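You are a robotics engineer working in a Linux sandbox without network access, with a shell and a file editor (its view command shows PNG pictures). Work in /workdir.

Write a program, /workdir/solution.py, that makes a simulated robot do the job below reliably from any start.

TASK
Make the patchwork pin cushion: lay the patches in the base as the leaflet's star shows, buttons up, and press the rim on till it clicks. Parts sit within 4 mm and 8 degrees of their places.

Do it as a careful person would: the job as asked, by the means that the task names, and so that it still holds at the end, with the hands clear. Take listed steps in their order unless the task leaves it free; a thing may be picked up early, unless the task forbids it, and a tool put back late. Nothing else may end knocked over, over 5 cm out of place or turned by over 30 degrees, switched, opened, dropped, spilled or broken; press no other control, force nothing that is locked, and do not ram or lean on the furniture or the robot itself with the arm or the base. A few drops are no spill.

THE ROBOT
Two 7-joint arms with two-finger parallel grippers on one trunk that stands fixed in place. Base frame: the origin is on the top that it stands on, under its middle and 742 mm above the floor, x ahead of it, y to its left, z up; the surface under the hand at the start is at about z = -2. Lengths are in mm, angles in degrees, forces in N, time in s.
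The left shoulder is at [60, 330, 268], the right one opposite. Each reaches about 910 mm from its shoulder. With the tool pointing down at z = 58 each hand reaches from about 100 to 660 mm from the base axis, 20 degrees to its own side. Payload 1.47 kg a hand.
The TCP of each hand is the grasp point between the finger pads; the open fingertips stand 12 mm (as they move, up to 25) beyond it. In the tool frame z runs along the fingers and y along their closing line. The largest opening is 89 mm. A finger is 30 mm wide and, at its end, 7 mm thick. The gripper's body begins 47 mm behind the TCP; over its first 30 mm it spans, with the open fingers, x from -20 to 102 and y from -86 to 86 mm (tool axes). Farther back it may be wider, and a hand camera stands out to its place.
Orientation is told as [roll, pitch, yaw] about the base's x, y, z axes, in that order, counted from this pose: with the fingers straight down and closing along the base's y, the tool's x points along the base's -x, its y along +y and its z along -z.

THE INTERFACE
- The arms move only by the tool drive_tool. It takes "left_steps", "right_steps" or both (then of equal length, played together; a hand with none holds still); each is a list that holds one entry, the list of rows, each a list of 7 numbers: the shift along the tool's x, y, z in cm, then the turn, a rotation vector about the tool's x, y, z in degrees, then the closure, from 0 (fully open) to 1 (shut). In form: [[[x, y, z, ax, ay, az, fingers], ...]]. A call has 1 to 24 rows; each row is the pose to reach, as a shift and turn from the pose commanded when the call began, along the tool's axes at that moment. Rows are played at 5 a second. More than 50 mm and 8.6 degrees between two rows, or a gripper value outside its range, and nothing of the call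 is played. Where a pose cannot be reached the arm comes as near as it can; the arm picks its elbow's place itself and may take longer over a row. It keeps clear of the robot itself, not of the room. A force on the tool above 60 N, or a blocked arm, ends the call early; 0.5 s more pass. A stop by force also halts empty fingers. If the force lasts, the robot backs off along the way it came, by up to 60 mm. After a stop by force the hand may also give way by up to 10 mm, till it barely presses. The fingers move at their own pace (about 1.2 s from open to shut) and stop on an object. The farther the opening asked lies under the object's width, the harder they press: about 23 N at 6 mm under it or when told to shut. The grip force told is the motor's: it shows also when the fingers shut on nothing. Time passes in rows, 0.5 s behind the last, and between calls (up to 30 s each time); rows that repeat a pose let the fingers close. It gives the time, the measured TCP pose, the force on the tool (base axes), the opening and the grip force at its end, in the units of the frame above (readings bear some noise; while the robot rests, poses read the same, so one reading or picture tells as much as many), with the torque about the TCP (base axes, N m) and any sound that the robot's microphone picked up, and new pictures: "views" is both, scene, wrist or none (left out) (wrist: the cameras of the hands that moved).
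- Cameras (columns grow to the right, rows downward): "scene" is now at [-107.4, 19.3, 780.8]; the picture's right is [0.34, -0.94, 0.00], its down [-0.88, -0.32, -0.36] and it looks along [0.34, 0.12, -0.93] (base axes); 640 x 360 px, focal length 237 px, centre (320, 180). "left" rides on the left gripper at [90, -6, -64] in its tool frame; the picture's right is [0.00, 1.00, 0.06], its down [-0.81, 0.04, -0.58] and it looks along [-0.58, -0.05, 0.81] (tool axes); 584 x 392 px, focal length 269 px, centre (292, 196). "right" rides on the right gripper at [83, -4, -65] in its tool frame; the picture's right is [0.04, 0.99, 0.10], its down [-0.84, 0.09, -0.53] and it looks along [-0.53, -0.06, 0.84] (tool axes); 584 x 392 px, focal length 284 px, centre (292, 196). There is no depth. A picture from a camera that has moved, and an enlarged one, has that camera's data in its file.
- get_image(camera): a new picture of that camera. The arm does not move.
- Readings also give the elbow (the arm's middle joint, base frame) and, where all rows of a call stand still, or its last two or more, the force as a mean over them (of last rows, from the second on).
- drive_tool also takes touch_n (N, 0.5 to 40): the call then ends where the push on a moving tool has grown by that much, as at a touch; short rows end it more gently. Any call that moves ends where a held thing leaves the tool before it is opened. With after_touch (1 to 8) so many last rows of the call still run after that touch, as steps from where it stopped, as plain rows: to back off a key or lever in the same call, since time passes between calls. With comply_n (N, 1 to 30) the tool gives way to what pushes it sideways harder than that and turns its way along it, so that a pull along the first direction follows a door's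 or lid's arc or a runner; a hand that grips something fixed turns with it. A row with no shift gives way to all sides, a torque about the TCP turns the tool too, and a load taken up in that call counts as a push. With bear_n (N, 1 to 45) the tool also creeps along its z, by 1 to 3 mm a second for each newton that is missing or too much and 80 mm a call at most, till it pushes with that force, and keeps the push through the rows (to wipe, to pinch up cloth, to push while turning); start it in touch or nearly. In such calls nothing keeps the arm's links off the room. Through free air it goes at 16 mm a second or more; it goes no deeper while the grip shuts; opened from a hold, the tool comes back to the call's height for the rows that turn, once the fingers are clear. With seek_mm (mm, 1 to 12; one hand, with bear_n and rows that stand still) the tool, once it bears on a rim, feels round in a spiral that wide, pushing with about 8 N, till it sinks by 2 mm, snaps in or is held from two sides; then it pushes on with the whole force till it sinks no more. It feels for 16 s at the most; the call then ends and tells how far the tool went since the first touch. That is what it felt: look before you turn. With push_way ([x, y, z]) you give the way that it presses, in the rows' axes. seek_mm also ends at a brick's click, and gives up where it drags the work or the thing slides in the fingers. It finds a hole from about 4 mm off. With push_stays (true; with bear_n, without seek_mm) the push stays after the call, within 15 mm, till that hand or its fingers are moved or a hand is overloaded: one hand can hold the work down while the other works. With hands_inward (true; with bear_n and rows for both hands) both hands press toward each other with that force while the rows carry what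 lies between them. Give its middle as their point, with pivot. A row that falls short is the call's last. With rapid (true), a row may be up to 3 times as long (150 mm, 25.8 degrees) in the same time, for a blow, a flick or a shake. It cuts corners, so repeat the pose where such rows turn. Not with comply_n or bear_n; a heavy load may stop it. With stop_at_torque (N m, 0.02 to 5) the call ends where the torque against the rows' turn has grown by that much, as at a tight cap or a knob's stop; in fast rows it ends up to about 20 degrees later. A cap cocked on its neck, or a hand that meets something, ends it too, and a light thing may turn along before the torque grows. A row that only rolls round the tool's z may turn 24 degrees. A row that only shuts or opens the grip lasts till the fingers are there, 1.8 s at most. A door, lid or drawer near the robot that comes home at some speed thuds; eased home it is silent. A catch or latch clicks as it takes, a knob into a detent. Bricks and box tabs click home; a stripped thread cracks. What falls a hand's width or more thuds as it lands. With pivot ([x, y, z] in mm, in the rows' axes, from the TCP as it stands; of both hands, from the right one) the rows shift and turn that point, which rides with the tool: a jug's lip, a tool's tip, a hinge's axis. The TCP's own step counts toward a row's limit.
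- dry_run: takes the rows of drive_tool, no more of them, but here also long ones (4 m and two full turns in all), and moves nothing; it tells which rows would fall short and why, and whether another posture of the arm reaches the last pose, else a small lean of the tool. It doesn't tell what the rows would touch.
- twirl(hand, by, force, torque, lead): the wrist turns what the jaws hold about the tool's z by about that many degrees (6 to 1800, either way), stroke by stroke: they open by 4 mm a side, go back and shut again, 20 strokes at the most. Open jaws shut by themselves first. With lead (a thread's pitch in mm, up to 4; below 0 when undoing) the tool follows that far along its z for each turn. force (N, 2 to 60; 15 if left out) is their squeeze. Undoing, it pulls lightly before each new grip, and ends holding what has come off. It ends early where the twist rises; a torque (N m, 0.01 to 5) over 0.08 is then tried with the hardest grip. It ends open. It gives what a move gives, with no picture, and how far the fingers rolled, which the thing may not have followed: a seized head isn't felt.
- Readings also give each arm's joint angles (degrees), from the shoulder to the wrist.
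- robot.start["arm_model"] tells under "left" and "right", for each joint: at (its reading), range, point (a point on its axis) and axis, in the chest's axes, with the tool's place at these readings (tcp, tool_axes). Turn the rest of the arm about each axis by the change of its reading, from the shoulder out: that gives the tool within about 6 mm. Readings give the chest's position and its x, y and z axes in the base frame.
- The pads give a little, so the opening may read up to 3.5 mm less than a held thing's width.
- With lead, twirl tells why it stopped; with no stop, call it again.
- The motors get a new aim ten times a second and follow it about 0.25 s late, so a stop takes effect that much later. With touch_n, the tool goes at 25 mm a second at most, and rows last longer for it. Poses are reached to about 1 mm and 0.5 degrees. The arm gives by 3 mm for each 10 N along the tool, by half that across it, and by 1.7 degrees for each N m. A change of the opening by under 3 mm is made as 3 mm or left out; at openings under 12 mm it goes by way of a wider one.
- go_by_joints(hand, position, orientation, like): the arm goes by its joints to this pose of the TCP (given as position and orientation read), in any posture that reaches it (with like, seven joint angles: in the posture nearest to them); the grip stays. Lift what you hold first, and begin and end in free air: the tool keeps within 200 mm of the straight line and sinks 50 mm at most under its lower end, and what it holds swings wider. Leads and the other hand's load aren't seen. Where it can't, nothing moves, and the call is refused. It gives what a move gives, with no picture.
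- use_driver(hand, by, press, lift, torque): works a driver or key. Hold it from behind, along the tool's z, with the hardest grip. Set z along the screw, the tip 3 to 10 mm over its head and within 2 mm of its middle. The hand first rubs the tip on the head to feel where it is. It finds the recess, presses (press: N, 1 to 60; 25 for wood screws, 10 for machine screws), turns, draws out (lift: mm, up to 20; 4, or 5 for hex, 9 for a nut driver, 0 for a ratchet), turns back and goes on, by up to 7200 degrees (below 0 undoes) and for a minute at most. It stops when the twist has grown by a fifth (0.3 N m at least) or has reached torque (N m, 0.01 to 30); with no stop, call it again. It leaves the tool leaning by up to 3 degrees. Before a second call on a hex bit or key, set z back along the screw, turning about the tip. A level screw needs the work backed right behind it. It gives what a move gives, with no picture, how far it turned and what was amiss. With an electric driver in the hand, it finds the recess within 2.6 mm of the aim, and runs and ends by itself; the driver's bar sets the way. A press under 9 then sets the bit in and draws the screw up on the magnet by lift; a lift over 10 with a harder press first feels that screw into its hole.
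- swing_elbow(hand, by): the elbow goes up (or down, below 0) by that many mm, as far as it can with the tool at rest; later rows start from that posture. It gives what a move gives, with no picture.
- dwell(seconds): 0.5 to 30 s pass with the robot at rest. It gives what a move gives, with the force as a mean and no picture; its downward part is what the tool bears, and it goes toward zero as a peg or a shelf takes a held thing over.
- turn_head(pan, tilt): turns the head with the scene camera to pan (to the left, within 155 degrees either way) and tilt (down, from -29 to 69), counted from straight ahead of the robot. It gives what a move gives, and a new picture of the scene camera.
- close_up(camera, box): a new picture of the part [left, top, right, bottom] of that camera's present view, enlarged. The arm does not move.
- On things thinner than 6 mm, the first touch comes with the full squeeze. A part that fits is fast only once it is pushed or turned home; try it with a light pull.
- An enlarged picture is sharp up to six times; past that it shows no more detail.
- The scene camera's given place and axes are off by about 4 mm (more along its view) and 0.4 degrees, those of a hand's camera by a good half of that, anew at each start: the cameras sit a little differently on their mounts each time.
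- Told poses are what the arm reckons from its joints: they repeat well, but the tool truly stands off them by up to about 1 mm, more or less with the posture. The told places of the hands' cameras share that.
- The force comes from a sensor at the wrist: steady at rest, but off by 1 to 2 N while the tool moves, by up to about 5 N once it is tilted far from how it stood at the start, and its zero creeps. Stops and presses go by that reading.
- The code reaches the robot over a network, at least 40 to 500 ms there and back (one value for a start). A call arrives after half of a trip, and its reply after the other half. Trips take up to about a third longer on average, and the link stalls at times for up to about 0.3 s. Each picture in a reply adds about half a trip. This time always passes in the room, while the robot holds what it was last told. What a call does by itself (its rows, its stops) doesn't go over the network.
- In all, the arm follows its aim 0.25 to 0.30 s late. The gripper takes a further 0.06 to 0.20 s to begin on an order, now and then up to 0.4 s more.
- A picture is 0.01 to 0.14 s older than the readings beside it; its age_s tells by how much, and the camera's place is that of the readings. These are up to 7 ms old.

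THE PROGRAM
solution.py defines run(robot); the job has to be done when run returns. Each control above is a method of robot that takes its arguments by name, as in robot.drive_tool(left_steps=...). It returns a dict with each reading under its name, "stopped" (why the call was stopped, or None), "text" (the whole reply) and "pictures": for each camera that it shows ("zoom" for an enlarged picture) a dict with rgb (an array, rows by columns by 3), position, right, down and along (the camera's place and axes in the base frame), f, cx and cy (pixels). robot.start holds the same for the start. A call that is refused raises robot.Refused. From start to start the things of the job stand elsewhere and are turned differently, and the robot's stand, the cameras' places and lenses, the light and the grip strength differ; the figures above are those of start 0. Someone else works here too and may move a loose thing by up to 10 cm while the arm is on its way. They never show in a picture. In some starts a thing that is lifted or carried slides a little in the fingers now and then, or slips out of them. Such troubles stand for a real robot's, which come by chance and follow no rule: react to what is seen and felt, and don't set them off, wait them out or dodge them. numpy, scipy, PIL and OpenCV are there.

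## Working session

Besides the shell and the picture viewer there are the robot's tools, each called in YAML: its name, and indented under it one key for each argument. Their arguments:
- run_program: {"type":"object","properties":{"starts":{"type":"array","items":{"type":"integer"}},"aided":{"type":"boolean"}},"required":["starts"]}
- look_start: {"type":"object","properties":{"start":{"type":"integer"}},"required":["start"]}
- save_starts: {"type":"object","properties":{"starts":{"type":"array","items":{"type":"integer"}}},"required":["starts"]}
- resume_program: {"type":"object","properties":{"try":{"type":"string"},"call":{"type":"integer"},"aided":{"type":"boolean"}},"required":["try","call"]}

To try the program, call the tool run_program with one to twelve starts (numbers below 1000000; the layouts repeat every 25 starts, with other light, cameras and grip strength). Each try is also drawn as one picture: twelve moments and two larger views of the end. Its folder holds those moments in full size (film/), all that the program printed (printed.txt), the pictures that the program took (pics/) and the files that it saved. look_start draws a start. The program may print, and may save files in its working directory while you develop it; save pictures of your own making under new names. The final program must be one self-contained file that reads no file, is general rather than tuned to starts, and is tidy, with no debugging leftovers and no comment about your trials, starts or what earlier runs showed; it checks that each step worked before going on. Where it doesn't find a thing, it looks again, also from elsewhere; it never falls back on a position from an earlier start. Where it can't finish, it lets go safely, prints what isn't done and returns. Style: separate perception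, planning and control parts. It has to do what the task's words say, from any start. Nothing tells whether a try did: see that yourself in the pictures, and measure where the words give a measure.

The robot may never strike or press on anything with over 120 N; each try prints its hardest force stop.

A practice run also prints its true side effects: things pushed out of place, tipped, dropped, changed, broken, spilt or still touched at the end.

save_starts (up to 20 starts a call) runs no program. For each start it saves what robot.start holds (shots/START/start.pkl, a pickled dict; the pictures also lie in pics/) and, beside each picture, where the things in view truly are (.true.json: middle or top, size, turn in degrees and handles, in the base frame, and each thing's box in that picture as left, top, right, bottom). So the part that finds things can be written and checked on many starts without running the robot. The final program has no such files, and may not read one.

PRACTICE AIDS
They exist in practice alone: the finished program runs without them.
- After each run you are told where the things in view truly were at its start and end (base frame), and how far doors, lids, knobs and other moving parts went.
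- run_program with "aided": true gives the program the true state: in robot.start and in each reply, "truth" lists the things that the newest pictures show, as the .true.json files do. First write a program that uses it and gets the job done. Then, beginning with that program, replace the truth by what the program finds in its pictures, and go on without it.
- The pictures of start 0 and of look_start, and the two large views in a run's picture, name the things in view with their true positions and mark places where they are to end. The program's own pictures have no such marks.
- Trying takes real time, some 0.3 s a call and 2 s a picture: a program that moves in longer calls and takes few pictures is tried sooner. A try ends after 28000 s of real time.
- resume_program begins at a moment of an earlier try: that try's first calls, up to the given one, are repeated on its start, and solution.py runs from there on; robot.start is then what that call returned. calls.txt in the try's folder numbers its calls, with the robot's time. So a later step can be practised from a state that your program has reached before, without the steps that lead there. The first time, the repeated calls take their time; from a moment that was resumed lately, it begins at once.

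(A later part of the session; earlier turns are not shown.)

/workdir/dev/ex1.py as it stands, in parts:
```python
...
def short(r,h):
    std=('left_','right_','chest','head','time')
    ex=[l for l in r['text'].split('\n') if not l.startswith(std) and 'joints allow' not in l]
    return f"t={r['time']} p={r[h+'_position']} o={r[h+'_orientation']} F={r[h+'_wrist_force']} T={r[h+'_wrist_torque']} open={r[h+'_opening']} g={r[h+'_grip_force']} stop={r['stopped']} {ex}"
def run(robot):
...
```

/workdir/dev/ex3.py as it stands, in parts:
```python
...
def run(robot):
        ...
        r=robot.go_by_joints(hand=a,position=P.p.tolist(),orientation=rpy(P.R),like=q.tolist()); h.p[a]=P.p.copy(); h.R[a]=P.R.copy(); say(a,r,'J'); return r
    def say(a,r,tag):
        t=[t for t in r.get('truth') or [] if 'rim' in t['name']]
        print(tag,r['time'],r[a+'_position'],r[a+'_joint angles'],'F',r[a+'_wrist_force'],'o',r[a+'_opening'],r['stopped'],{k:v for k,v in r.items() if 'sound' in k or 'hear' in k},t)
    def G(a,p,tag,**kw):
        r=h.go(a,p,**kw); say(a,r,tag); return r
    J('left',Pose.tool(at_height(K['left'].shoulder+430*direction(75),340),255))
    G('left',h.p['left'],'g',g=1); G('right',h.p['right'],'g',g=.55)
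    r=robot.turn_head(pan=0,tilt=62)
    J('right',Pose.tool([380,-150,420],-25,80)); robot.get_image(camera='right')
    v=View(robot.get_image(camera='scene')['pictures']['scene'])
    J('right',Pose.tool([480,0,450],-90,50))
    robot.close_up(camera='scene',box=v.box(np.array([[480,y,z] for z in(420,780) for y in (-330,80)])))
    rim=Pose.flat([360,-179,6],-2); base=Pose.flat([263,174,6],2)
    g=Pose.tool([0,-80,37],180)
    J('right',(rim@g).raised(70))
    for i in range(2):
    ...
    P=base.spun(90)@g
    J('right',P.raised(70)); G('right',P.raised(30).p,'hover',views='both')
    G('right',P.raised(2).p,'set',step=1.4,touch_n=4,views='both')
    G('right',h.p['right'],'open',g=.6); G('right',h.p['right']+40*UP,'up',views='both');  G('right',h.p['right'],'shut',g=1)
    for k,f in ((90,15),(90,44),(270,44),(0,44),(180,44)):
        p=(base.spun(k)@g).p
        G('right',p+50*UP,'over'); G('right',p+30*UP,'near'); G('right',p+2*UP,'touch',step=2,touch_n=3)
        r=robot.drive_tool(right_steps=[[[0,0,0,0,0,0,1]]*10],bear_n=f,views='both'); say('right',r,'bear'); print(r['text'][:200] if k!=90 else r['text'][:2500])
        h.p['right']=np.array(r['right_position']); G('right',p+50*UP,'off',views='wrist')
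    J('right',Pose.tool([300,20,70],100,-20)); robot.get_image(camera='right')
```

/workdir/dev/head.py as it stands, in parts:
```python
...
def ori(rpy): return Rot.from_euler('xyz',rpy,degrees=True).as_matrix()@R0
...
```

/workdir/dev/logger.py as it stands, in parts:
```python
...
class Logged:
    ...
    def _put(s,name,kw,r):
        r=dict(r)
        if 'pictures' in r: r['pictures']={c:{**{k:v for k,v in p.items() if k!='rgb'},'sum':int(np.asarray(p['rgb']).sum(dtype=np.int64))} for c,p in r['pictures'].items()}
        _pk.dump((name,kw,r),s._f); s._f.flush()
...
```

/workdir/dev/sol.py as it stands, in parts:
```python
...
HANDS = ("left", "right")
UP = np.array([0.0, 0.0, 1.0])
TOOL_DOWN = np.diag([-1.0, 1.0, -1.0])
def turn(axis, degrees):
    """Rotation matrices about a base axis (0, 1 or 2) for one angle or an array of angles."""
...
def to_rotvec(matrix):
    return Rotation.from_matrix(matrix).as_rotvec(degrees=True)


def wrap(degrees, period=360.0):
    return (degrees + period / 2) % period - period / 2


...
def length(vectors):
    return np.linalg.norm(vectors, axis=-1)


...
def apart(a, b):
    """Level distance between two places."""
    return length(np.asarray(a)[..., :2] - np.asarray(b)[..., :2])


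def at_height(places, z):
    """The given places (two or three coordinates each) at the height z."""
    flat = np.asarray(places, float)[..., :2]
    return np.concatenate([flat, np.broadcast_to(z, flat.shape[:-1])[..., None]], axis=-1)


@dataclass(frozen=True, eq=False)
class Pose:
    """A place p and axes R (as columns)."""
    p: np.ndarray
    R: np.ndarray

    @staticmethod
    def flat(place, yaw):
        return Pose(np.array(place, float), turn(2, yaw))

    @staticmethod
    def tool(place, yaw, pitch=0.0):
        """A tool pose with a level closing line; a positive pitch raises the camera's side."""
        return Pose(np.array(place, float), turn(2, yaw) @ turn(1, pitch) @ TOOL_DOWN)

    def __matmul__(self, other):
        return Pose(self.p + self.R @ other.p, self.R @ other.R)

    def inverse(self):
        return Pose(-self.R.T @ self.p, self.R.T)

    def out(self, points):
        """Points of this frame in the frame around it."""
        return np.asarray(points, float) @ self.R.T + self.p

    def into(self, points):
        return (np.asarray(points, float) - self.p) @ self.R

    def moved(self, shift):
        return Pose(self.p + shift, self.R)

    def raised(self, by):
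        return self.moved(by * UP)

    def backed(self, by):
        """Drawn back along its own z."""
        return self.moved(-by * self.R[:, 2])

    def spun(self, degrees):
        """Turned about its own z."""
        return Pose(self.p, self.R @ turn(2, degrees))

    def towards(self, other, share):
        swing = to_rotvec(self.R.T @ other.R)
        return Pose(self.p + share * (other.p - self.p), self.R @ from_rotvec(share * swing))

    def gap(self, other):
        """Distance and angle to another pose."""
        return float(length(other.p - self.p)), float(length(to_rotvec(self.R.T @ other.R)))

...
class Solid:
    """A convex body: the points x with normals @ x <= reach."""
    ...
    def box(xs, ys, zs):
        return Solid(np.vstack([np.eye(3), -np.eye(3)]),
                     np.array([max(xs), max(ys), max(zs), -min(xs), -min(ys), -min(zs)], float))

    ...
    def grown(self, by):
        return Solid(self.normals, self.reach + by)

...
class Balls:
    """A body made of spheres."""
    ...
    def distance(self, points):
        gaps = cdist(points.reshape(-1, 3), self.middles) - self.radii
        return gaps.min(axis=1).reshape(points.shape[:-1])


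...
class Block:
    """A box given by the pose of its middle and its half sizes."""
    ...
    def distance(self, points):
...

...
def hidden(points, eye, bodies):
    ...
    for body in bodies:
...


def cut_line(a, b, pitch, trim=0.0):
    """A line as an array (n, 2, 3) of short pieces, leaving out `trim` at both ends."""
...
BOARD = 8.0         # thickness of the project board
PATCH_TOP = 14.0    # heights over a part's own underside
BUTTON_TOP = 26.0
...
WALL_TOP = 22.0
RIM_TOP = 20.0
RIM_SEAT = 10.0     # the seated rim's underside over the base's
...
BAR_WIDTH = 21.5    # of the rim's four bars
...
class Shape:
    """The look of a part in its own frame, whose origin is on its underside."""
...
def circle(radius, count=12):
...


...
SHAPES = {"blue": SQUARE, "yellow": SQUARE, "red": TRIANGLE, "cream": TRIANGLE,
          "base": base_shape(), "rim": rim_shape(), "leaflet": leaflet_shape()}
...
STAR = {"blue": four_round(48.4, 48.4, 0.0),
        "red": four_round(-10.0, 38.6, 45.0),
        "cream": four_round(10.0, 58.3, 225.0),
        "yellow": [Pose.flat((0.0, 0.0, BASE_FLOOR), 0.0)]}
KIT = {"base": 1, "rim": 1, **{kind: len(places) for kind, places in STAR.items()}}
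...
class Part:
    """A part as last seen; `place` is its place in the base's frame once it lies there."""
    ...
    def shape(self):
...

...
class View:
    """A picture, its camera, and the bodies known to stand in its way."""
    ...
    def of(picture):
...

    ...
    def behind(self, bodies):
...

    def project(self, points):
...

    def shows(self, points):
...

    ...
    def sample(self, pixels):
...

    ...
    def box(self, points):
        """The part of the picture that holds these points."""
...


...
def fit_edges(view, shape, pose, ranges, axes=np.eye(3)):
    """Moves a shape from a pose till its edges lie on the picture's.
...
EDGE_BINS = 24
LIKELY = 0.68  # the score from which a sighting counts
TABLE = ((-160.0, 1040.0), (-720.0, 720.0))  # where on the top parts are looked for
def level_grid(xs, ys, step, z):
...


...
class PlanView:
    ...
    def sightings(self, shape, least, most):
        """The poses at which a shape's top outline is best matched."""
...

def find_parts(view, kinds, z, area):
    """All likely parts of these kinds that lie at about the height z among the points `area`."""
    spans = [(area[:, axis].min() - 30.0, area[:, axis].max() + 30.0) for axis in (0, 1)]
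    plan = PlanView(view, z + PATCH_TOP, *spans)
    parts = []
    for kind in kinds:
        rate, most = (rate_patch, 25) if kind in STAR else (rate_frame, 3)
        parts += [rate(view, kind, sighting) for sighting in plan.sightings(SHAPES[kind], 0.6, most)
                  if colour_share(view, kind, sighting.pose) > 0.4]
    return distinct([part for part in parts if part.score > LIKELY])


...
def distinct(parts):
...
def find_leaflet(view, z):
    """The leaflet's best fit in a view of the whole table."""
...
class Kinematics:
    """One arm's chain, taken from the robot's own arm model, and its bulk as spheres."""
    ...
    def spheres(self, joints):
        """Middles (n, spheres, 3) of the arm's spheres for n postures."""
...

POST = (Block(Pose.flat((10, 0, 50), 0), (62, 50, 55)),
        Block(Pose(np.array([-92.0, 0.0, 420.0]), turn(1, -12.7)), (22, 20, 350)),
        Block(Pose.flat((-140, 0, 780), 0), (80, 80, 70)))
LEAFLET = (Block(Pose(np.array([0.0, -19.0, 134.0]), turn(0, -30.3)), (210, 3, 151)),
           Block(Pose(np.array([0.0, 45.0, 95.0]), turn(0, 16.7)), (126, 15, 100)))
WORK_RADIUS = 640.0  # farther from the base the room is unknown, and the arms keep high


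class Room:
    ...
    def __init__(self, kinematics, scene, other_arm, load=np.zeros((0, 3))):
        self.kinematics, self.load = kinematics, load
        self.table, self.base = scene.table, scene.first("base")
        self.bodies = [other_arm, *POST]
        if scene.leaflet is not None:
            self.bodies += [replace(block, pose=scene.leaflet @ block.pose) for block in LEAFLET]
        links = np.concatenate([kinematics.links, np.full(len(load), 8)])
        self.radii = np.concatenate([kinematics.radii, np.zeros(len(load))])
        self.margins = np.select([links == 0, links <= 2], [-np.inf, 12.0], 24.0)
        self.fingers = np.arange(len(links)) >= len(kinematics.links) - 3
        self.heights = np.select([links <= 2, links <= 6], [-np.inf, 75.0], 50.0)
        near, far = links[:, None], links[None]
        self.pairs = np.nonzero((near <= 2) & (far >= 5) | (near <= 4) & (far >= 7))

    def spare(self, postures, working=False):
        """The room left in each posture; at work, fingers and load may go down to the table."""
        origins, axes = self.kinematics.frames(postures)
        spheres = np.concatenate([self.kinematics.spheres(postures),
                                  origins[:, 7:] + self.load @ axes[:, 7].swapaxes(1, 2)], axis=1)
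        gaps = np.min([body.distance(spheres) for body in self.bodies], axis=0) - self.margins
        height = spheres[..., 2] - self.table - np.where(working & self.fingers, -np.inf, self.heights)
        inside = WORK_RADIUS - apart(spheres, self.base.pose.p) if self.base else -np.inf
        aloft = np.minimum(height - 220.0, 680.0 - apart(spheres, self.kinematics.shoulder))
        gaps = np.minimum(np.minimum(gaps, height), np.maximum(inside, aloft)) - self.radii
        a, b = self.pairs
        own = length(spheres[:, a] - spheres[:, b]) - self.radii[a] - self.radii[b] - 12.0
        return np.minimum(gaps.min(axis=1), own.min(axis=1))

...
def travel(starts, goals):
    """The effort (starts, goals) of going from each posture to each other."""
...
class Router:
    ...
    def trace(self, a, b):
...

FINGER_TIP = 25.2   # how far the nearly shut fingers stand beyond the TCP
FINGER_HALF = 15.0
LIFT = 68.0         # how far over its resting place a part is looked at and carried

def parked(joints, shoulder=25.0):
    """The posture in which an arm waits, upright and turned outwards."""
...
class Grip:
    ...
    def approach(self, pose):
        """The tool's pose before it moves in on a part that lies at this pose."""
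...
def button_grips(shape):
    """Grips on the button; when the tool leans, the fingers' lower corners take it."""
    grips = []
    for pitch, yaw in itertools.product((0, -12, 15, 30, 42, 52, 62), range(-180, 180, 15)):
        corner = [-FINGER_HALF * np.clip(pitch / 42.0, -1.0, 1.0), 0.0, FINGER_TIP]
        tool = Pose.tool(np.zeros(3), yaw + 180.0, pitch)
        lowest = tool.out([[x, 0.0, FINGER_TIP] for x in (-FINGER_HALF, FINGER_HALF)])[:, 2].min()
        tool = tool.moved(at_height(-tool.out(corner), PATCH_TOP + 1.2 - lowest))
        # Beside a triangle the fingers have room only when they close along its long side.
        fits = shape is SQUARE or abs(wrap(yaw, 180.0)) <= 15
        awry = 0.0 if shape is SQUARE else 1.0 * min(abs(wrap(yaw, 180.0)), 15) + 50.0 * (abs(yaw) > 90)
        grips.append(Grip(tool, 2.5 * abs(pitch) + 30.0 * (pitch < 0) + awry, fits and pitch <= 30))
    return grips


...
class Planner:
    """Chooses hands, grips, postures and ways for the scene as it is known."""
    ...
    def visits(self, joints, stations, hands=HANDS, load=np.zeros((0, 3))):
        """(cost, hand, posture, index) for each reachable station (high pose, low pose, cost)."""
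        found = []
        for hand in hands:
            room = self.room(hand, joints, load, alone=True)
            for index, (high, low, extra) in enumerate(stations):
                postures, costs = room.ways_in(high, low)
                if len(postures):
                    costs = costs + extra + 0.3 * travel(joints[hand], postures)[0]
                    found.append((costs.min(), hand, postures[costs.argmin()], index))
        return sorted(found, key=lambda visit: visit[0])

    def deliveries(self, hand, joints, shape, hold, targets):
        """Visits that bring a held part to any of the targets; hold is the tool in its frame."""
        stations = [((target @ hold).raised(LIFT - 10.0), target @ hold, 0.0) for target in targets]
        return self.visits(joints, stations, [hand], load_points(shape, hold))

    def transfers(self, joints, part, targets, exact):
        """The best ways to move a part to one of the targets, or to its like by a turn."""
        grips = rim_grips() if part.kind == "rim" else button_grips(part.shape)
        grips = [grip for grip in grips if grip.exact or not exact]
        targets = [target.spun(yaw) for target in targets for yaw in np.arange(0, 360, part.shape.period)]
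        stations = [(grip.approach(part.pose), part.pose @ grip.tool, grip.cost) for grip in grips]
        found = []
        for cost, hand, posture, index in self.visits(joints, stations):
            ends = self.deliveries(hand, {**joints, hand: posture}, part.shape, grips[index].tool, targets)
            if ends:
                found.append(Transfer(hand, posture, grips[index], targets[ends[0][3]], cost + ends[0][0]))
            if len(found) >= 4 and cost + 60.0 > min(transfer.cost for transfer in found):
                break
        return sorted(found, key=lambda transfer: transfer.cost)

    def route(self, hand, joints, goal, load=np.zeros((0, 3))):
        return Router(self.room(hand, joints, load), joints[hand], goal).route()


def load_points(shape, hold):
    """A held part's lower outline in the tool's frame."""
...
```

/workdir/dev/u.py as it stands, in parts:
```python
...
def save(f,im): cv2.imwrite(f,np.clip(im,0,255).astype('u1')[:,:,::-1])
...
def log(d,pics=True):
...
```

View /workdir/dev/m.png

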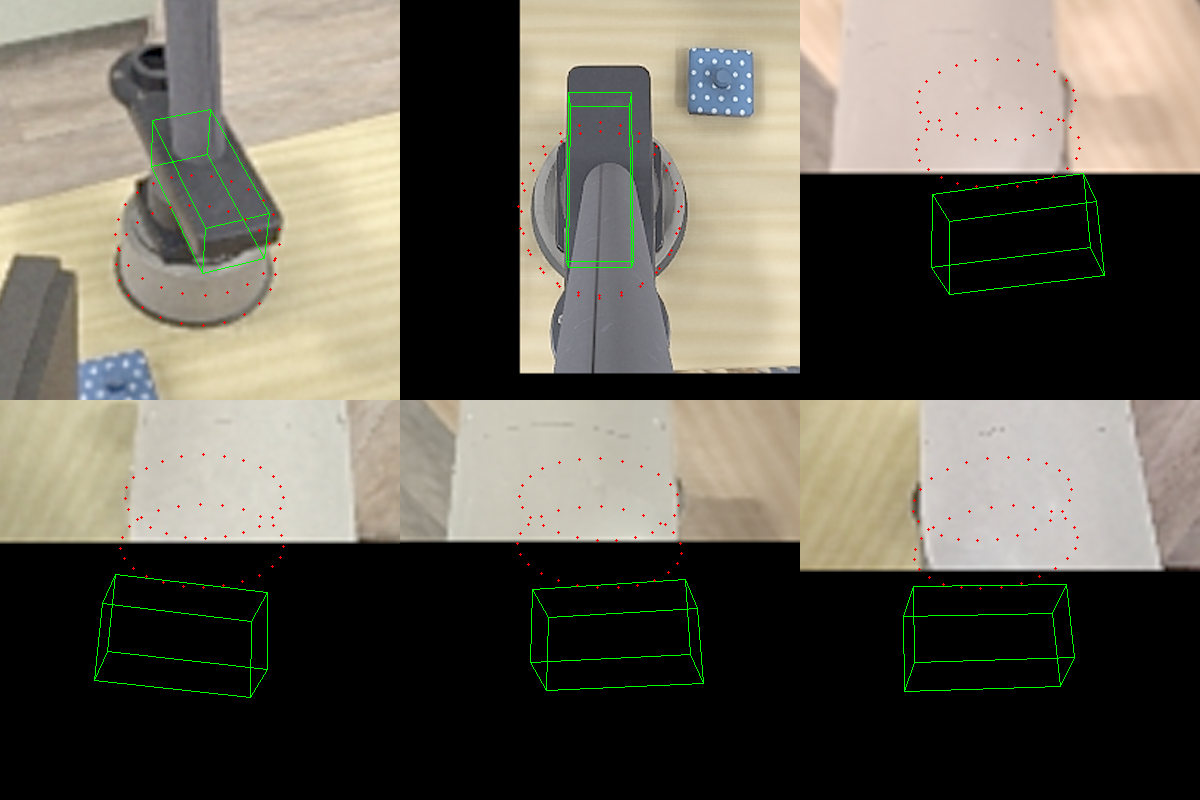

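```bash
cd /workdir && python - <<'E'
s=open('src/42_room.py').read()
i=s.index('POST = ('); j=s.index('LEAFLET = (')
s=s[:i]+s[j:]
s=s.replace('''WORK_RADIUS = 640.0  # farther from the base the room is unknown, and the arms keep high
''','')
s=s.replace('''        gaps = np.min([body.distance(spheres) for body in self.bodies], axis=0) - self.margins
''','''        gaps = np.min([body.distance(spheres) for body in self.bodies], axis=0)
        gaps -= np.where(working & self.hand, 14.0, self.margins)
''').replace('''        self.fingers = np''','''        self.hand = links >= 7
        self.fingers = np''')
open('src/42_room.py','w').write(s)
s=open('src/44_plan.py').read()
s=s.replace('''FINGER_TIP = 25.2   # how far the nearly shut fingers stand beyond the TCP
FINGER_HALF = 15.0
LIFT = 68.0         # how''','''LIFT = 68.0  # how''')
s=s.replace('''        stations = [((target @ hold).raised(LIFT - 10.0), target @ hold, 0.0) for target in targets]''','''        stations = [(hover_pose(shape, target, hold), target @ hold, 0.0) for target in targets]''')
s=s.replace('''    def route(self, hand''','''    def looks(self, joints, point, distance, first_yaw=0.0):
        """Visits from which a hand's camera has a clear view of a point."""
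        bodies = self.scene.fixtures() + [Balls(arm.spheres(joints[hand])[0, :5], arm.radii[:5])
                                          for hand, arm in self.kinematics.items()]
        around = point + at_height(circle(40.0, 6), 0.0)
        stations = []
        for pitch, yaw in itertools.product((20.0, 45.0), np.arange(0.0, 360.0, 30.0) + first_yaw):
            tool = Pose.tool(point, yaw, pitch)
            tool = tool.moved(-tool.R @ (HAND_CAMERA + distance * CLEAR_SIGHT))
            covered = hidden(around, tool.out(HAND_CAMERA), bodies).sum()
            stations.append((tool, tool, pitch + 60.0 * covered))
        return self.visits(joints, stations)

    def presses(self, joints, point):
        """Visits from which shut fingers can come straight down on a point."""
        tools = [Pose.tool(point + FINGER_TIP * UP, yaw) for yaw in range(0, 360, 30)]
        return self.visits(joints, [(tool.raised(40.0), tool, 0.0) for tool in tools])

    def route(self, hand''')
s=s.replace('''        """(cost, hand, posture, index) for each reachable station (high pose, low pose, cost)."""''','''        """The visits to those stations (high pose, low pose, cost) that are in reach, best first."""''')
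s=s.replace("found.append((costs.min(), hand, postures[costs.argmin()], index))","found.append(Visit(hand, high, postures[costs.argmin()], index, costs.min()))")
s=s.replace("key=lambda visit: visit[0])","key=lambda visit: visit.cost)")
s=s.replace('''@dataclass(frozen=True, eq=False)
class Transfer:
    """How a part is to be moved: by which hand, from which posture, held how, and to where."""
    hand: str
    posture: np.ndarray
    grip: Grip
    target: Pose
    cost: float
''','''@dataclass(frozen=True, eq=False)
class Visit:
    """A hand, pose and posture for the station of this index."""
    hand: str
    pose: Pose
    posture: np.ndarray
    index: int
    cost: float


@dataclass(frozen=True, eq=False)
class Transfer:
    """How a part is to be moved: picked from where, held how, and to which poses."""
    pick: Visit
    grip: Grip
    targets: list
    cost: float
''')
i=s.index('        for cost, hand, posture, index in self.visits'); j=s.index('        return sorted(found, key=lambda transfer')
s=s[:i]+'''        for pick in self.visits(joints, stations):
            if len(found) >= 4 and pick.cost + 30.0 > min(transfer.cost for transfer in found):
                break
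            grip, then = grips[pick.index], {**joints, pick.hand: pick.posture}
            for end in self.deliveries(pick.hand, then, part.shape, grip.tool, targets)[:1]:
                swing = max(0.0, travel(pick.posture, end.posture)[0, 0] - 110.0)
                found.append(Transfer(pick, grip, targets, pick.cost + end.cost + 2.0 * swing))
'''+s[j:]
s+='''

def hover_pose(shape, target, hold):
    """The tool's pose over a target; the rim is held aside, or it would hide the base's walls."""
    aside = 34.0 * np.sign(hold.out(HAND_CAMERA)) if shape is SHAPES["rim"] else np.zeros(3)
    return target @ hold.moved(at_height(aside, LIFT - 10.0))
'''
open('src/44_plan.py','w').write(s)
E
cat > src/17_robot.py <<'E'


# ---------------------------------------------------------------------------------------------
# The robot's own measures
# ---------------------------------------------------------------------------------------------

WIDEST = 88.7
FINGER_TIP = 25.2  # how far the nearly shut fingers stand beyond the TCP
FINGER_HALF = 15.0
HAND_CAMERA = np.array([86.0, -5.0, -65.0])
CLEAR_SIGHT = np.array([-0.38, 0.0, 0.925])  # a hand camera's line of sight past the fingers
POST = (Balls(np.array([[0.0, 0.0, 10.0]]), np.array([54.0])),
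        Block(Pose.flat((-20, 0, 90), 0), (102, 28, 22)),
        Block(Pose.flat((-100, 0, 130), 0), (40, 38, 35)),
        Block(Pose(np.array([-92.0, 0.0, 420.0]), turn(1, -12.7)), (22, 20, 350)))
HEAD = Block(Pose.flat((-140, 0, 780), 0), (80, 80, 70))


def finger_end(opening):
    """How far the fingers are seen to stand beyond the TCP; they swing on 55 mm links."""
    return np.sqrt(55.0 ** 2 - ((opening - 17.0) / 2) ** 2) - 32.03


def finger_shape(opening):
    """The fingers' outline as their own camera sees it, in the tool's frame."""
    lines = (((16.0, 7.27, -1.0), (16.0, 7.27, -15.0), 5.0), ((16.0, 3.0, 0.0), (16.0, 6.5, 0.0), 1.8),
             ((11.0, 0.0, 0.5), (-11.0, 0.0, 0.5), 7.0), ((-13.8, 0.0, -3.5), (-13.8, 0.0, -27.5), 8.0),
             ((11.0, 12.06, -20.0), (11.0, 12.06, -34.0), 7.0))
    one = np.concatenate([cut_line(*line) for line in lines]) + [0.0, opening / 2, finger_end(opening)]
    return Shape(np.concatenate([one, one * [1, -1, 1]]), ())


def finger_bulk(tool, opening):
    """Solids round the fingers and their links."""
    profiles = (((-0.5, 1.0), (8.0, 1.0), (8.0, -45.0), (-0.5, -45.0)),
                ((0.0, -20.0), (13.0, -20.0), (22.0, -48.0), (0.0, -48.0)),
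                ((0.0, -45.0), (22.0, -45.0), (60.0, -85.0), (0.0, -85.0)))
    return [Solid.around(tool.out([(x, side * (opening / 2 + y), finger_end(opening) + z)
                                   for x in (-15.5, 16.5) for y, z in profile]))
            for profile in profiles for side in (-1, 1)]
E
sed -i 's/self.bodies = \[other_arm, \*POST\]/self.bodies = [other_arm, HEAD, *POST]/' src/42_room.py
cat > src/30_scene.py <<'E'


def fit_plainly(view, shape, pose, ranges, further, axes=np.eye(3)):
    """A fit within `ranges`, or within the `further` ones too where that is clearly better."""
    plain = fit_edges(view, shape, pose, ranges, axes)
    free = fit_edges(view, shape, plain.pose, further, axes)
    TRACE('plainly', plain, free)
    return free if free.score > plain.score + 0.06 else plain


WORK_RADIUS = 640.0  # all work lies this near the base


class Scene:
    """What is known of the table, and where parts that are not known are likeliest to be."""

    def __init__(self):
        self.table = -3.0  # the top's height, good to a centimetre till a hand has measured it
        self.leaflet = None
        self.overview = None
        self.parts = []
        self.spots = level_grid(*TABLE, 30.0, 15.0)
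        self.chances = np.ones(self.spots.shape[:2])

    def all(self, kind):
        return [part for part in self.parts if part.kind == kind]

    def first(self, kind):
        return next(iter(self.all(kind)), None)

    def loose(self, kind):
        return [part for part in self.all(kind) if part.place is None]

    def missing(self):
        return [kind for kind, count in KIT.items() if len(self.all(kind)) < count]

    def free_places(self, kind):
        return [place for place in STAR[kind] if all(part.place is not place for part in self.parts)]

    def fixtures(self):
        leaflet = [] if self.leaflet is None else Part("leaflet", self.leaflet).bulk()
        return [*POST, *(solid.grown(6.0) for solid in leaflet)]

    def legible(self, view):
        """Which of the spots a view shows well enough to find a patch there."""
        steep = apart(self.spots, view.camera.p) < 1.8 * (view.camera.p[2] - self.table)
        return view.shows(self.spots) & steep

    def take_in(self, view):
        """Adds the missing parts that a view shows; the surest sightings of each kind are kept."""
        legible = self.legible(view)
        if not legible.any():
            return
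        found = find_parts(view, KIT, self.table + BOARD / 2, self.spots[legible])
        self.chances[ndimage.binary_erosion(legible, np.ones((3, 3)))] *= 0.03
        kept, base = [], self.first("base")
        for part in distinct(self.parts + found):
            near = base is None or apart(part.pose.p, base.pose.p) < WORK_RADIUS
            if near and sum(other.kind == part.kind for other in kept) < KIT[part.kind]:
                kept.append(part)
        self.parts = kept

    def lose(self, part, way=()):
        """Forgets a part; it is likely near its last place or near the points of a way."""
        self.parts.remove(part)
        nearest = np.min([apart(self.spots, point) for point in (part.pose.p, *way)], axis=0)
        self.chances += 3.0 * np.exp(-0.5 * (nearest / 90.0) ** 2)

    def next_spot(self):
        """Where to look next for missing parts: the chances are best near the known ones."""
        nearest = np.min([apart(self.spots, part.pose.p) for part in self.parts], axis=0)
        odds = ndimage.gaussian_filter(self.chances * np.exp(-nearest / 120.0), 1.5, mode="constant")
        spot = self.spots[np.unravel_index(odds.argmax(), odds.shape)]
        self.chances[apart(self.spots, spot) < 70.0] *= 0.2
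        return spot

    def move_base(self, pose):
        """Takes a new measure of the base, and with it of all that lies in it."""
        self.first("base").pose, self.table = pose, pose.p[2] - BOARD
        self.first("base").score = CERTAIN
        for part in self.parts:
            if part.place is not None:
                part.pose = pose @ part.place

    def resting_spots(self):
        """Bare, plain spots near the base, where a patch can be put down for a new grip."""
        rated = []
        for offset in np.concatenate([circle(radius, 24) for radius in (160.0, 200.0, 250.0)]):
            spot = at_height(self.first("base").pose.p[:2] + offset, self.table + BOARD)
            disc = spot + at_height(np.concatenate([circle(r, 16) for r in (12.0, 32.0, 52.0)]), 0.0)
            crowded = any(apart(spot, part.pose.p) < 90.0 for part in self.parts)
            if self.overview.shows(disc).all() and not crowded:
                colours = self.overview.sample(self.overview.project(disc))
                usual = np.median(colours, axis=0)
                rated.append((length(colours - usual).max() / length(usual), spot))
        return [spot for _, spot in sorted(rated, key=lambda entry: entry[0])[:8]]
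E
sed -i 's/^LIKELY = 0.68  # the score from which a sighting counts/LIKELY = 0.68  # the score from which a sighting counts\nCERTAIN = 2.0  # the score of a part that a hand has measured/' src/24_find.py
cat > src/50_arm.py <<'E'


# ---------------------------------------------------------------------------------------------
# Control
# ---------------------------------------------------------------------------------------------

AJAR = 23.0       # opening with which the fingers pass over a button
SOFT_GRIP = 12.3  # holds a button without squashing its patch


class Setback(Exception):
    """A step did not work; it may be tried again."""


class Link:
    """The robot, its latest readings, and whether it has heard a click."""

    def __init__(self, robot):
        self.robot, self.readings, self.clicked = robot, dict(robot.start), False

    def call(self, control, **arguments):
        try:
            reply = getattr(self.robot, control)(**arguments)
        except self.robot.Refused as refusal:
            raise Setback(f"{control} was refused: {refusal}") from refusal
        self.readings.update(reply)
        self.clicked |= any(word in str(reply.get("heard")) for word in ("click", "snap"))
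        return reply

    def close_up(self, camera, view, points):
        """An enlarged picture of some points; `view` is the camera's whole present view."""
        zoom = View.of(self.call("close_up", camera=camera, box=view.box(points))["pictures"]["zoom"])
        return replace(zoom, blockers=view.blockers)


class Arm:
    """One arm with its gripper and camera."""

    def __init__(self, link, hand):
        self.link, self.hand = link, hand
        start = link.readings
        self.kinematics = Kinematics(start["arm_model"][hand], start["chest position"])
        self.aim, self.asked = self.pose, self.opening
        self.lens = View.of(start["pictures"][hand])
        self.mount = self.pose.inverse() @ self.lens.camera
        self.camera_error = None

    def reading(self, name):
        return np.array(self.link.readings[f"{self.hand}_{name}"], float)

    @property
    def pose(self):
        axes = Rotation.from_euler("xyz", self.reading("orientation"), degrees=True).as_matrix()
        return Pose(self.reading("position"), axes @ TOOL_DOWN)

    @property
    def joints(self):
        return self.reading("joint angles")

    @property
    def opening(self):
        return float(self.reading("opening"))

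    def bulk(self, count=None):
        return Balls(self.kinematics.spheres(self.joints)[0, :count], self.kinematics.radii[:count] + 4.0)

    def calibrate(self, view):
        """Finds the camera's true place from where it shows the fingers."""
        tool = self.pose
        fit = fit_edges(view, finger_shape(self.opening), tool, (9, 7, 9, 0, 0, 0), tool.R)
        if fit.score > 0.6:
            self.camera_error = tool.into(fit.pose.p)

    def look(self, points=None):
        """A picture from the hand's camera, enlarged on some points if any are given."""
        tool = self.pose
        if points is None:
            view = View.of(self.link.call("get_image", camera=self.hand)["pictures"][self.hand])
        else:
            view = self.link.close_up(self.hand, replace(self.lens, camera=tool @ self.mount), points)
        if self.camera_error is None:
            return view
        view = replace(view, camera=view.camera.moved(-tool.R @ self.camera_error))
        return view.behind([self.bulk(11), *finger_bulk(tool, self.opening)])

    def play(self, poses, **options):
        """Drives through poses, one to a row; gives the reason if the arm was stopped."""
        closure = float(np.clip(1.0 - self.asked / WIDEST, 0.0, 1.0))
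        for first in range(0, len(poses), 24):
            steps = [self.aim.inverse() @ pose for pose in poses[first:first + 24]]
            rows = [[*(step.p / 10).tolist(), *to_rotvec(step.R).tolist(), closure] for step in steps]
            stopped = self.link.call("drive_tool", **{f"{self.hand}_steps": [rows]}, **options)["stopped"]
            self.arrive(self.aim @ steps[-1], stopped)
            if stopped:
                return stopped
        return None

    def arrive(self, aim, stopped):
        """Rows count from the commanded pose, so that is kept as long as the arm follows it."""
        shift, swing = aim.gap(self.pose)
        self.aim = self.pose if stopped or shift > 2.0 or swing > 1.0 else aim

    def line(self, poses, step):
        rows = []
        for a, b in zip((self.aim, *poses), poses):
            shift, swing = a.gap(b)
            count = int(max(shift / step, swing / 5.0)) + 1
            rows += [a.towards(b, (i + 1) / count) for i in range(count)]
        return rows

    def move(self, *poses, step=14.0):
        """Straight moves through free air."""
        stopped = self.play(self.line(poses, step) + [poses[-1]])
        if stopped:
            raise Setback(stopped)

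    def feel(self, pose, step=1.8, force=3.0):
        """Goes slowly towards a pose; tells whether something was touched on the way."""
        return self.play(self.line((pose,), step), touch_n=force) is not None

    def bear(self, force):
        self.play([self.aim] * 9, bear_n=force)

    def set_opening(self, opening):
        if opening != self.asked:
            self.asked = opening
            self.play([self.aim])

    def follow(self, postures, goal):
        """Goes by the joints through postures, the last of which is at the pose `goal`."""
        poses = [self.kinematics.tool(posture) for posture in postures[:-1]] + [goal]
        for posture, pose in zip(postures, poses):
            angles = Rotation.from_matrix(pose.R @ TOOL_DOWN).as_euler("xyz", degrees=True)
            stopped = self.link.call("go_by_joints", hand=self.hand, position=pose.p.tolist(),
                                     orientation=angles.tolist(), like=posture.tolist())["stopped"]
            self.arrive(pose, stopped)
            if stopped:
                raise Setback(stopped)
E
cat > src/60_job.py <<'E'


@dataclass(eq=False)
class Load:
    """A part in a hand; hold is the tool's pose in the part's frame."""
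    arm: Arm
    part: Part
    hold: Pose

    @property
    def pose(self):
        return self.arm.pose @ self.hold.inverse()

    @property
    def points(self):
        return load_points(self.part.shape, self.hold)


def surroundings(pose, radius):
    return pose.out(np.concatenate([at_height(circle(radius), z) for z in (0.0, BUTTON_TOP)]))


class Worker:
    """The robot's skills: getting about, looking, picking up, putting down and pressing."""

    def __init__(self, robot):
        self.link, self.scene, self.load = Link(robot), Scene(), None
        self.arms = {hand: Arm(self.link, hand) for hand in HANDS}
        self.planner = Planner({hand: arm.kinematics for hand, arm in self.arms.items()}, self.scene)
        self.busy = set(HANDS)
        self.random = np.random.default_rng(0)

    @property
    def joints(self):
        return {hand: arm.joints for hand, arm in self.arms.items()}

    def go(self, arm, posture, pose):
        points = self.load.points if self.load and self.load.arm is arm else np.zeros((0, 3))
        postures = self.planner.route(arm.hand, self.joints, posture, points)
        if postures is None:
            raise Setback(f"the {arm.hand} arm has no free way")
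        arm.follow(postures, pose)

    def park(self, hands=HANDS):
        """Till the leaflet is found the shoulders stay as they are: they swing below its top."""
        for arm in (self.arms[hand] for hand in hands if hand in self.busy):
            posture = parked(arm.joints, arm.joints[0] if self.scene.leaflet is None else 25.0)
            self.go(arm, posture, arm.kinematics.tool(posture))
            self.busy.discard(arm.hand)

    def visit(self, visits):
        """Makes the first of the visits that proves possible, and gives it."""
        trouble = Setback("the place is out of reach")
        for visit in visits[:5]:
            try:
                self.park([hand for hand in HANDS if hand != visit.hand])
                self.busy.add(visit.hand)
                self.go(self.arms[visit.hand], visit.posture, visit.pose)
                return visit
            except Setback as setback:
                TRACE('visit failed', setback, visit.posture)
                trouble = setback
                self.check_load()
        raise trouble

    def get_ready(self):
        for arm in self.arms.values():
            arm.calibrate(arm.lens)
            arm.asked = WIDEST if arm.camera_error is None else AJAR
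            arm.move(arm.aim.raised(max(0.0, 345.0 - arm.aim.p[2])), step=25.0)
        self.park(sorted(HANDS, key=lambda hand: -abs(self.arms[hand].pose.p[1])))
        for arm in self.arms.values():
            for _ in range(3):
                if arm.camera_error is None:
                    arm.move(arm.aim.spun(25.0))
                    arm.calibrate(arm.look())
            if arm.camera_error is None:
                arm.camera_error = np.zeros(3)
            arm.set_opening(AJAR)

    def survey(self):
        """Looks over the whole table with the head's camera, the arms out of its way."""
        scene = self.scene
        self.park()
        view = View.of(self.link.call("turn_head", pan=0.0, tilt=62.0)["pictures"]["scene"])
        view = view.behind(arm.bulk() for arm in self.arms.values())
        rough = find_leaflet(view, scene.table).pose
        zoom = self.link.close_up("scene", view, rough.out(1.15 * SHAPES["leaflet"].edges))
        scene.leaflet = fit_edges(zoom, SHAPES["leaflet"], rough, (15, 30, 8, 0, 0, 4), rough.R).pose
        scene.overview = view = view.behind(scene.fixtures())
        frames = find_parts(view, ("base", "rim"), scene.table + BOARD, scene.spots.reshape(-1, 3))
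        areas = [surroundings(frame.pose, 170.0) for frame in frames[:3]]
        areas += [at_height(list(itertools.product(xs, ys)), 10.0)
                  for xs in ((-130, 290), (190, 630), (530, 1040)) for ys in ((-620, 60), (-60, 620))]
        for area in areas:
            scene.take_in(self.link.close_up("scene", view, area))
        TRACE('survey', rough, scene.leaflet, scene.missing())

    def look_out(self):
        """Looks with a hand's camera where missing parts are likeliest."""
        spot = self.scene.next_spot()
        visits = self.planner.looks(self.joints, spot, self.random.uniform(260.0, 320.0),
                                    self.random.uniform(0.0, 30.0))
        if visits:
            arm = self.arms[self.visit(visits).hand]
            view = arm.look(surroundings(Pose.flat(spot, 0.0), 170.0))
            self.scene.take_in(self.obstructed(view, arm))
        TRACE('look_out', spot, len(visits), self.scene.missing())

    def obstructed(self, view, arm):
        others = [other.bulk() for other in self.arms.values() if other is not arm]
        return view.behind(self.scene.fixtures() + others)

    def search(self, kinds, looks):
        """Looks about till all parts of these kinds are known, or the looks are used up."""
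        for count in range(looks):
            if not set(kinds) & set(self.scene.missing()):
                return
            if self.scene.first("base") is None or count % 4 == 3:
                self.survey()
            else:
                self.look_out()

    def inspect(self, arm, part):
        """Measures a part from close by; if it is not there, it counts as lost."""
        area = surroundings(part.pose, part.shape.radius + 25.0)
        view = self.obstructed(arm.look(area), arm)
        found = [seen for seen in find_parts(view, [part.kind], part.pose.p[2], area, 0.4)
                 if apart(seen.pose.p, part.pose.p) < 40.0]
        fits = [fit_plainly(view, part.shape, seen.pose, (8, 8, 11, 0, 0, 4), (3, 3, 4, 12, 12, 3))
                for seen in found[:2]]
        fit = max(fits, key=lambda fit: fit.score, default=None)
        TRACE('inspect', part.kind, part.pose, [round(f.score,2) for f in found], fit)
        if fit is None or fit.score < 0.45:
            self.scene.lose(part)
            raise Setback(f"a {part.kind} part is not where it was seen")
        spin = wrap(part.pose.yaw - fit.pose.yaw)
        part.pose = fit.pose.spun(spin - wrap(spin, part.shape.period))
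        part.score = CERTAIN

    def pick(self, part, transfers):
        """Picks a part up by one of the transfers, and gives that transfer."""
        visit = self.visit([transfer.pick for transfer in transfers])
        transfer = next(transfer for transfer in transfers if transfer.pick is visit)
        arm, grip, is_patch = self.arms[visit.hand], transfer.grip, part.kind in STAR
        arm.set_opening(AJAR if is_patch else BAR_WIDTH + 12.0)
        self.inspect(arm, part)
        above, at = grip.approach(part.pose), part.pose @ grip.tool
        shift, swing = above.gap(visit.pose)
        if shift > 22.0 or swing > 14.0:
            raise Setback(f"a {part.kind} part lies otherwise than planned for")
        arm.move(above, at.backed(18.0 / -at.R[2, 2]))
        touched = arm.feel(at.backed(-6.0 / -at.R[2, 2]) if is_patch else at)
        rise = arm.pose.p[2] + TIP_GAP - at.p[2]
        TRACE('pick touch', touched, rise, 180-grip.tool.tilt)
        if touched != is_patch or abs(rise) > 5.0:
            arm.move(above)
            raise Setback(f"the fingers did not come down on the {part.kind} part as they should")
        if is_patch:
            part.pose = part.pose.raised(rise)
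            arm.move(at.raised(rise))
        arm.set_opening(SOFT_GRIP)
        hold = part.pose.inverse() @ arm.pose
        across = hold.R[:, 1]  # the fingers draw the part to their middle
        self.load = Load(arm, part, hold.moved(across * (across @ (grip.tool.p - hold.p))))
        TRACE('gripped', arm.opening, arm.reading('grip_force'))
        arm.play(arm.line((arm.aim.raised(12.0), above), 10.0))
        self.check_load()
        return transfer

    def check_load(self):
        """Raises a setback if the fingers no longer feel their load."""
        if self.load and self.load.arm.reading("grip_force") < 2.0:
            self.lose_load()

    def lose_load(self):
        load, self.load = self.load, None
        load.arm.set_opening(AJAR)
        self.scene.lose(load.part, [load.pose.p])
        raise Setback(f"a {load.part.kind} part slipped out of the fingers")

    def measure_load(self, view):
        """Finds how the held part sits in the fingers now."""
        load, tool = self.load, self.load.arm.pose
        level = turn(2, tool.yaw)
        if load.part.kind in STAR:
            fit = fit_plainly(view, load.part.shape, load.pose, (5, 1.5, 0, 0, 0, 6),
                              (6, 1, 6, 2, 12, 4), level)
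        else:
            fit = fit_edges(view, load.part.shape, load.pose, (6, 2, 10, 7, 4, 2), level)
        TRACE('load', fit, load.pose.inverse() @ fit.pose)
        if fit.score < 0.35:
            raise Setback(f"the {load.part.kind} part is not seen clearly in the fingers")
        load.hold = fit.pose.inverse() @ tool

    def measure_base(self, arm, leeway):
        """Finds the base anew with a hand's camera, and gives the view."""
        base = self.scene.first("base")
        view = arm.look(base.pose.out(1.1 * base.shape.edges))
        inside = [part for part in self.scene.parts if part.place is not None]
        held = [Part(self.load.part.kind, self.load.pose)] if self.load else []
        clear = view.behind(solid for part in inside + held for solid in part.bulk())
        fit = fit_edges(clear, base.shape, base.pose, (leeway, leeway, 0.6 * leeway, 0, 0, 0.2 * leeway))
        TRACE('base', fit, base.pose.inverse() @ fit.pose)
        if fit.score < 0.45:
            raise Setback("the base is not where it was seen")
        self.scene.move_base(fit.pose)
        return view

    def deliver(self, targets):
        """Carries the load till it hovers over one of the targets, and gives that one's index."""
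        load = self.load
        visit = self.visit(self.planner.deliveries(load.arm.hand, self.joints, load.part.shape,
                                                   load.hold, targets))
        self.check_load()
        return visit.index

    def lower(self, target, height, below=3.0):
        """Lowers the load onto a target from some height; gives how far above it it touched."""
        arm, hold = self.load.arm, self.load.hold
        arm.move((target @ hold).raised(height))
        arm.feel((target @ hold).raised(-below), step=1.5)
        self.check_load()
        TRACE('lower', target.inverse() @ self.load.pose, arm.reading('wrist_force'))
        return self.load.pose.p[2] - target.p[2]

    def release(self):
        load, self.load = self.load, None
        load.part.pose = load.pose
        load.arm.set_opening(load.arm.opening + 9.0 if load.part.kind == "rim" else AJAR)
        load.arm.move(load.arm.aim.raised(LIFT))

    def put_aside(self, targets):
        """Puts the load down on the board or the table."""
        target = targets[self.deliver(targets)]
        if not -BOARD - 4.0 < self.lower(target, 28.0, BOARD + 5.0) < 8.0:
            self.load.arm.move(self.load.arm.aim.raised(LIFT))
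            raise Setback("a spot that looked bare is not")
        self.release()

    def press(self, point, force):
        """Presses on a point with shut fingers; gives the height at which they touched."""
        visit = self.visit(self.planner.presses(self.joints, point))
        arm = self.arms[visit.hand]
        arm.set_opening(0.0)
        arm.move(visit.pose.raised(-24.0))
        touched = arm.feel(visit.pose.raised(-45.0), step=2.2)
        height = arm.pose.p[2] - SHUT_TIP
        if touched and abs(height - point[2]) < 4.0:
            arm.bear(force)
        TRACE('press', force, touched, height - point[2], arm.pose.p[2] - SHUT_TIP - point[2], arm.reading('wrist_force'), self.link.clicked)
        arm.move(arm.aim.raised(42.0))
        return height
E
sed -i 's/^FINGER_HALF = 15.0/SHUT_TIP = 24.4\nFINGER_HALF = 15.0/' src/17_robot.py
sed -i 's/^LIFT = 68.0  # how\(.*\)/LIFT = 68.0    # how\1\nTIP_GAP = 1.2  # between gripping fingers and the top of the patch/; s/PATCH_TOP + 1.2 - lowest/PATCH_TOP + TIP_GAP - lowest/' src/44_plan.py
python - <<'E'
s=open('/workdir/src/24_find.py').read()
s=s.replace("def find_parts(view, kinds, z, area):","def find_parts(view, kinds, z, area, least=LIKELY):").replace("if part.score > LIKELY]","if part.score > least]").replace("plan.sightings(SHAPES[kind], 0.6, most)","plan.sightings(SHAPES[kind], 0.55, most)")
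open('/workdir/src/24_find.py','w').write(s)
E
cat > src/70_run.py <<'E'


class Job:
    """The leaflet's steps, each checked and tried again if need be."""

    def __init__(self, robot):
        self.worker = Worker(robot)
        self.scene, self.planner = self.worker.scene, self.worker.planner

    @property
    def base(self):
        return self.scene.first("base").pose

    def resting_poses(self, shape):
        return [Pose.flat(spot, yaw) for spot in self.scene.resting_spots()
                for yaw in np.arange(0.0, shape.period, 45.0)]

    def look_at_base(self):
        worker = self.worker
        visit = worker.visit(self.planner.looks(worker.joints, self.base.p + WALL_TOP * UP, 250.0))
        return worker.measure_base(worker.arms[visit.hand], 25.0)

    def fetch(self, part, places):
        """Brings a part over one of its places in the base; gives that place and the pose there.

        A part that cannot be taken in a way fit for that is first moved to a handier spot.
        """
        worker = self.worker
        transfers = self.planner.transfers(worker.joints, part, [self.base @ p for p in places], True)
        if not transfers and part.kind in STAR:
            transfers = self.planner.transfers(worker.joints, part, self.resting_poses(part.shape), False)
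            worker.put_aside(worker.pick(part, transfers).targets)
            transfers = self.planner.transfers(worker.joints, part, [self.base @ p for p in places], True)
        targets = worker.pick(part, transfers).targets
        index = worker.deliver(targets)
        return places[index * len(places) // len(targets)], self.base.inverse() @ targets[index]

    def insert(self, local, height):
        """Lowers the hovering load to a pose in the base, from just over what surrounds it."""
        worker, load = self.worker, self.worker.load
        worker.measure_load(load.arm.look(surroundings(load.pose, load.part.shape.radius + 8.0)))
        worker.measure_base(load.arm, 6.0)
        for _ in range(4):
            over = self.base @ local @ load.hold
            load.arm.move(Pose(at_height(over.p, max(load.arm.aim.p[2], over.p[2] + height)), over.R),
                          over.raised(height))
            worker.measure_load(load.arm.look(surroundings(load.pose, load.part.shape.radius + 8.0)))
            if load.part.kind in STAR:
                worker.measure_base(load.arm, 2.0)
            if worker.lower(self.base @ local, height - 2.0) < 3.0:
                return worker.release()
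            load.arm.move(load.arm.aim.raised(5.0))
        raise Setback(f"a {load.part.kind} part does not go into its place")

    def check_patch(self, view, part):
        """Whether a patch lies flat in its place."""
        others = [other for other in self.scene.parts if other is not part and other.place is not None]
        view = view.behind(solid for other in others for solid in other.bulk()[1:])
        fit = fit_plainly(view, LAID[part.kind], self.base @ part.place, (5, 5, 0, 0, 0, 8), (3, 3, 6, 15, 15, 3))
        shift, swing = fit.pose.gap(self.base @ part.place)
        TRACE('check', part.kind, fit, (self.base @ part.place).inverse() @ fit.pose)
        return True

    def lay_patch(self, kind):
        worker, scene = self.worker, self.scene
        if not scene.loose(kind):
            worker.search([kind], 8)
        if not scene.loose(kind):
            raise Setback(f"a {kind} patch is nowhere to be seen")
        part = min(scene.loose(kind), key=lambda part: apart(part.pose.p, self.base.p))
        place, local = self.fetch(part, scene.free_places(kind))
        arm = worker.load.arm
        self.insert(local, PATCH_TOP + 6.0)
        part.place = place
        self.check_patch(worker.measure_base(arm, 3.0), part)

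    def set_rim(self):
        worker = self.worker
        worker.search(["rim"], 8)
        rim, seat = self.scene.first("rim"), Pose.flat((0.0, 0.0, RIM_SEAT + 1.0), 0.0)
        _, local = self.fetch(rim, [seat])
        arm = worker.load.arm
        self.insert(local, 18.0)
        fit = fit_edges(arm.look(), rim.shape, self.base @ local, (4, 4, 8, 5, 5, 2))
        TRACE('rim', fit, (self.base @ local).inverse() @ fit.pose)
        rim.place = seat

    def press_rim(self):
        self.worker.link.clicked = False
        for force in (20.0, 32.0, 45.0, 45.0):
            for side in (0.0, 180.0, 90.0, 270.0):
                self.worker.press(self.base.spun(side).out((-8.0, 79.0, RIM_SEAT + RIM_TOP)), force)
            if self.worker.link.clicked:
                return
        raise Setback("the rim does not click")

    def attempt(self, step, *arguments):
        for _ in range(4):
            try:
                return step(*arguments)
            except Setback as setback:
                print(f"Trying again: {setback}")
                trouble = setback
                if self.worker.load:
                    load = self.worker.load
                    load.arm.move(load.arm.aim.raised(40.0))
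                    self.worker.put_aside([Pose.flat(spot, yaw) for spot in self.scene.resting_spots() for yaw in range(0,360,45)])
        raise trouble

    def run(self):
        worker = self.worker
        worker.get_ready()
        worker.search(KIT, 4)
        self.look_at_base()
        for kind, places in STAR.items():
            for _ in places:
                self.attempt(self.lay_patch, kind)
        view = self.look_at_base()
        for part in self.scene.parts:
            if part.place is not None:
                self.check_patch(view, part)
        self.attempt(self.set_rim)
        self.press_rim()
        worker.visit(self.planner.looks(worker.joints, self.base.p + WALL_TOP * UP, 250.0))
        for hand in worker.busy: worker.arms[hand].look(surroundings(self.base, 140))
        worker.park()


def run(robot):
    try:
        Job(robot).run()
        print("done")
    except Setback as setback:
        print(f"Not done: {setback}")
E
cat >> src/15_parts.py <<'E'


# Laid among others, a patch shows only its top.
LAID = {kind: replace(SHAPES[kind], edges=SHAPES[kind].edges[SHAPES[kind].edges[:, 0, 2] > 10.0])
        for kind in STAR}
E
cat > dev/trace.py <<'E'

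np.set_printoptions(precision=1,suppress=True,linewidth=200)
_tf=[None,0,0.]
def _fmt(x):
    if isinstance(x,Pose): return '<%.1f %.1f %.1f y%.1f t%.1f>'%(*x.p,x.yaw,x.tilt)
    if isinstance(x,Fit): return 'fit%s s%.2f v%.2f'%(_fmt(x.pose),x.score,x.seen)
    if isinstance(x,(float,np.floating)): return '%.1f'%x
    return str(x)
def TRACE(*a):
    s=' '.join(map(_fmt,a))
    if _tf[0]: _tf[0].write('#%d %.0fs %s\n'%(_tf[1],_tf[2],s)); _tf[0].flush()
    else: _print(s)
_print=print
E
cat > dev/tail.py <<'E'

_run=run
def print(*a): TRACE('PRINT',*a); _print(*a)
def run(robot):
    _tf[0]=open('trace.txt','w'); _tf[1]=-1
    put=Logged._put
    def _put(s,n,kw,r): _tf[1]+=1; _tf[2]=r.get('time',_tf[2]); put(s,n,kw,r); r.get('heard') and TRACE('HEARD',r['heard']); (r.get('stopped') and 'as much as was asked' not in r['stopped']) and TRACE('STOP',n,r['stopped'])
    Logged._put=_put
    _run(Logged(robot))
E
cat > dev/build.sh <<'E'
#!/bin/bash
# build.sh dev : traced build ; build.sh final : clean build
cd /workdir; cat src/[0-9]*.py dev/trace.py > dev/sol.py
if [ "$1" = dev ]; then shift; cat dev/sol.py dev/logger.py "$@" dev/tail.py > solution.py; fi
if [ "$1" = final ]; then cat src/[0-9]*.py | grep -v '^ *TRACE(' > solution.py; fi
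E
dev/build.sh dev; cd dev; cat > t8.py <<'E'
from tl import *
L=u.log('../runs/010_start0'); ims=[]
for n,kw,r in L:
    if 'right' in r.get('pictures',{}) and len(ims)<12:
        v=View.of(r['pictures']['right']); T=Pose(np.array(r.get('right_position',[0,0,0])),ori(r.get('right_orientation',[0,0,0])))
        if 'right_opening' not in r: continue
        v=replace(v,camera=v.camera.moved(-T.R@[-2.41,-.67,-.44]))
        x,y=np.meshgrid(np.arange(584)+.5,np.arange(392)+.5); P=v.camera.out(np.stack([(x-v.centre[0])/v.f,(y-v.centre[1])/v.f,x*0+1],-1)*500)
        m=hidden(P,v.camera.p,finger_bulk(T,r['right_opening'])); im=v.rgb.copy(); im[m,1]+=60; ims.append(im)
u.save('m.png',np.hstack([ims[0],ims[2],ims[4]]))
E
python t8.py
```

```text
(no output)
```

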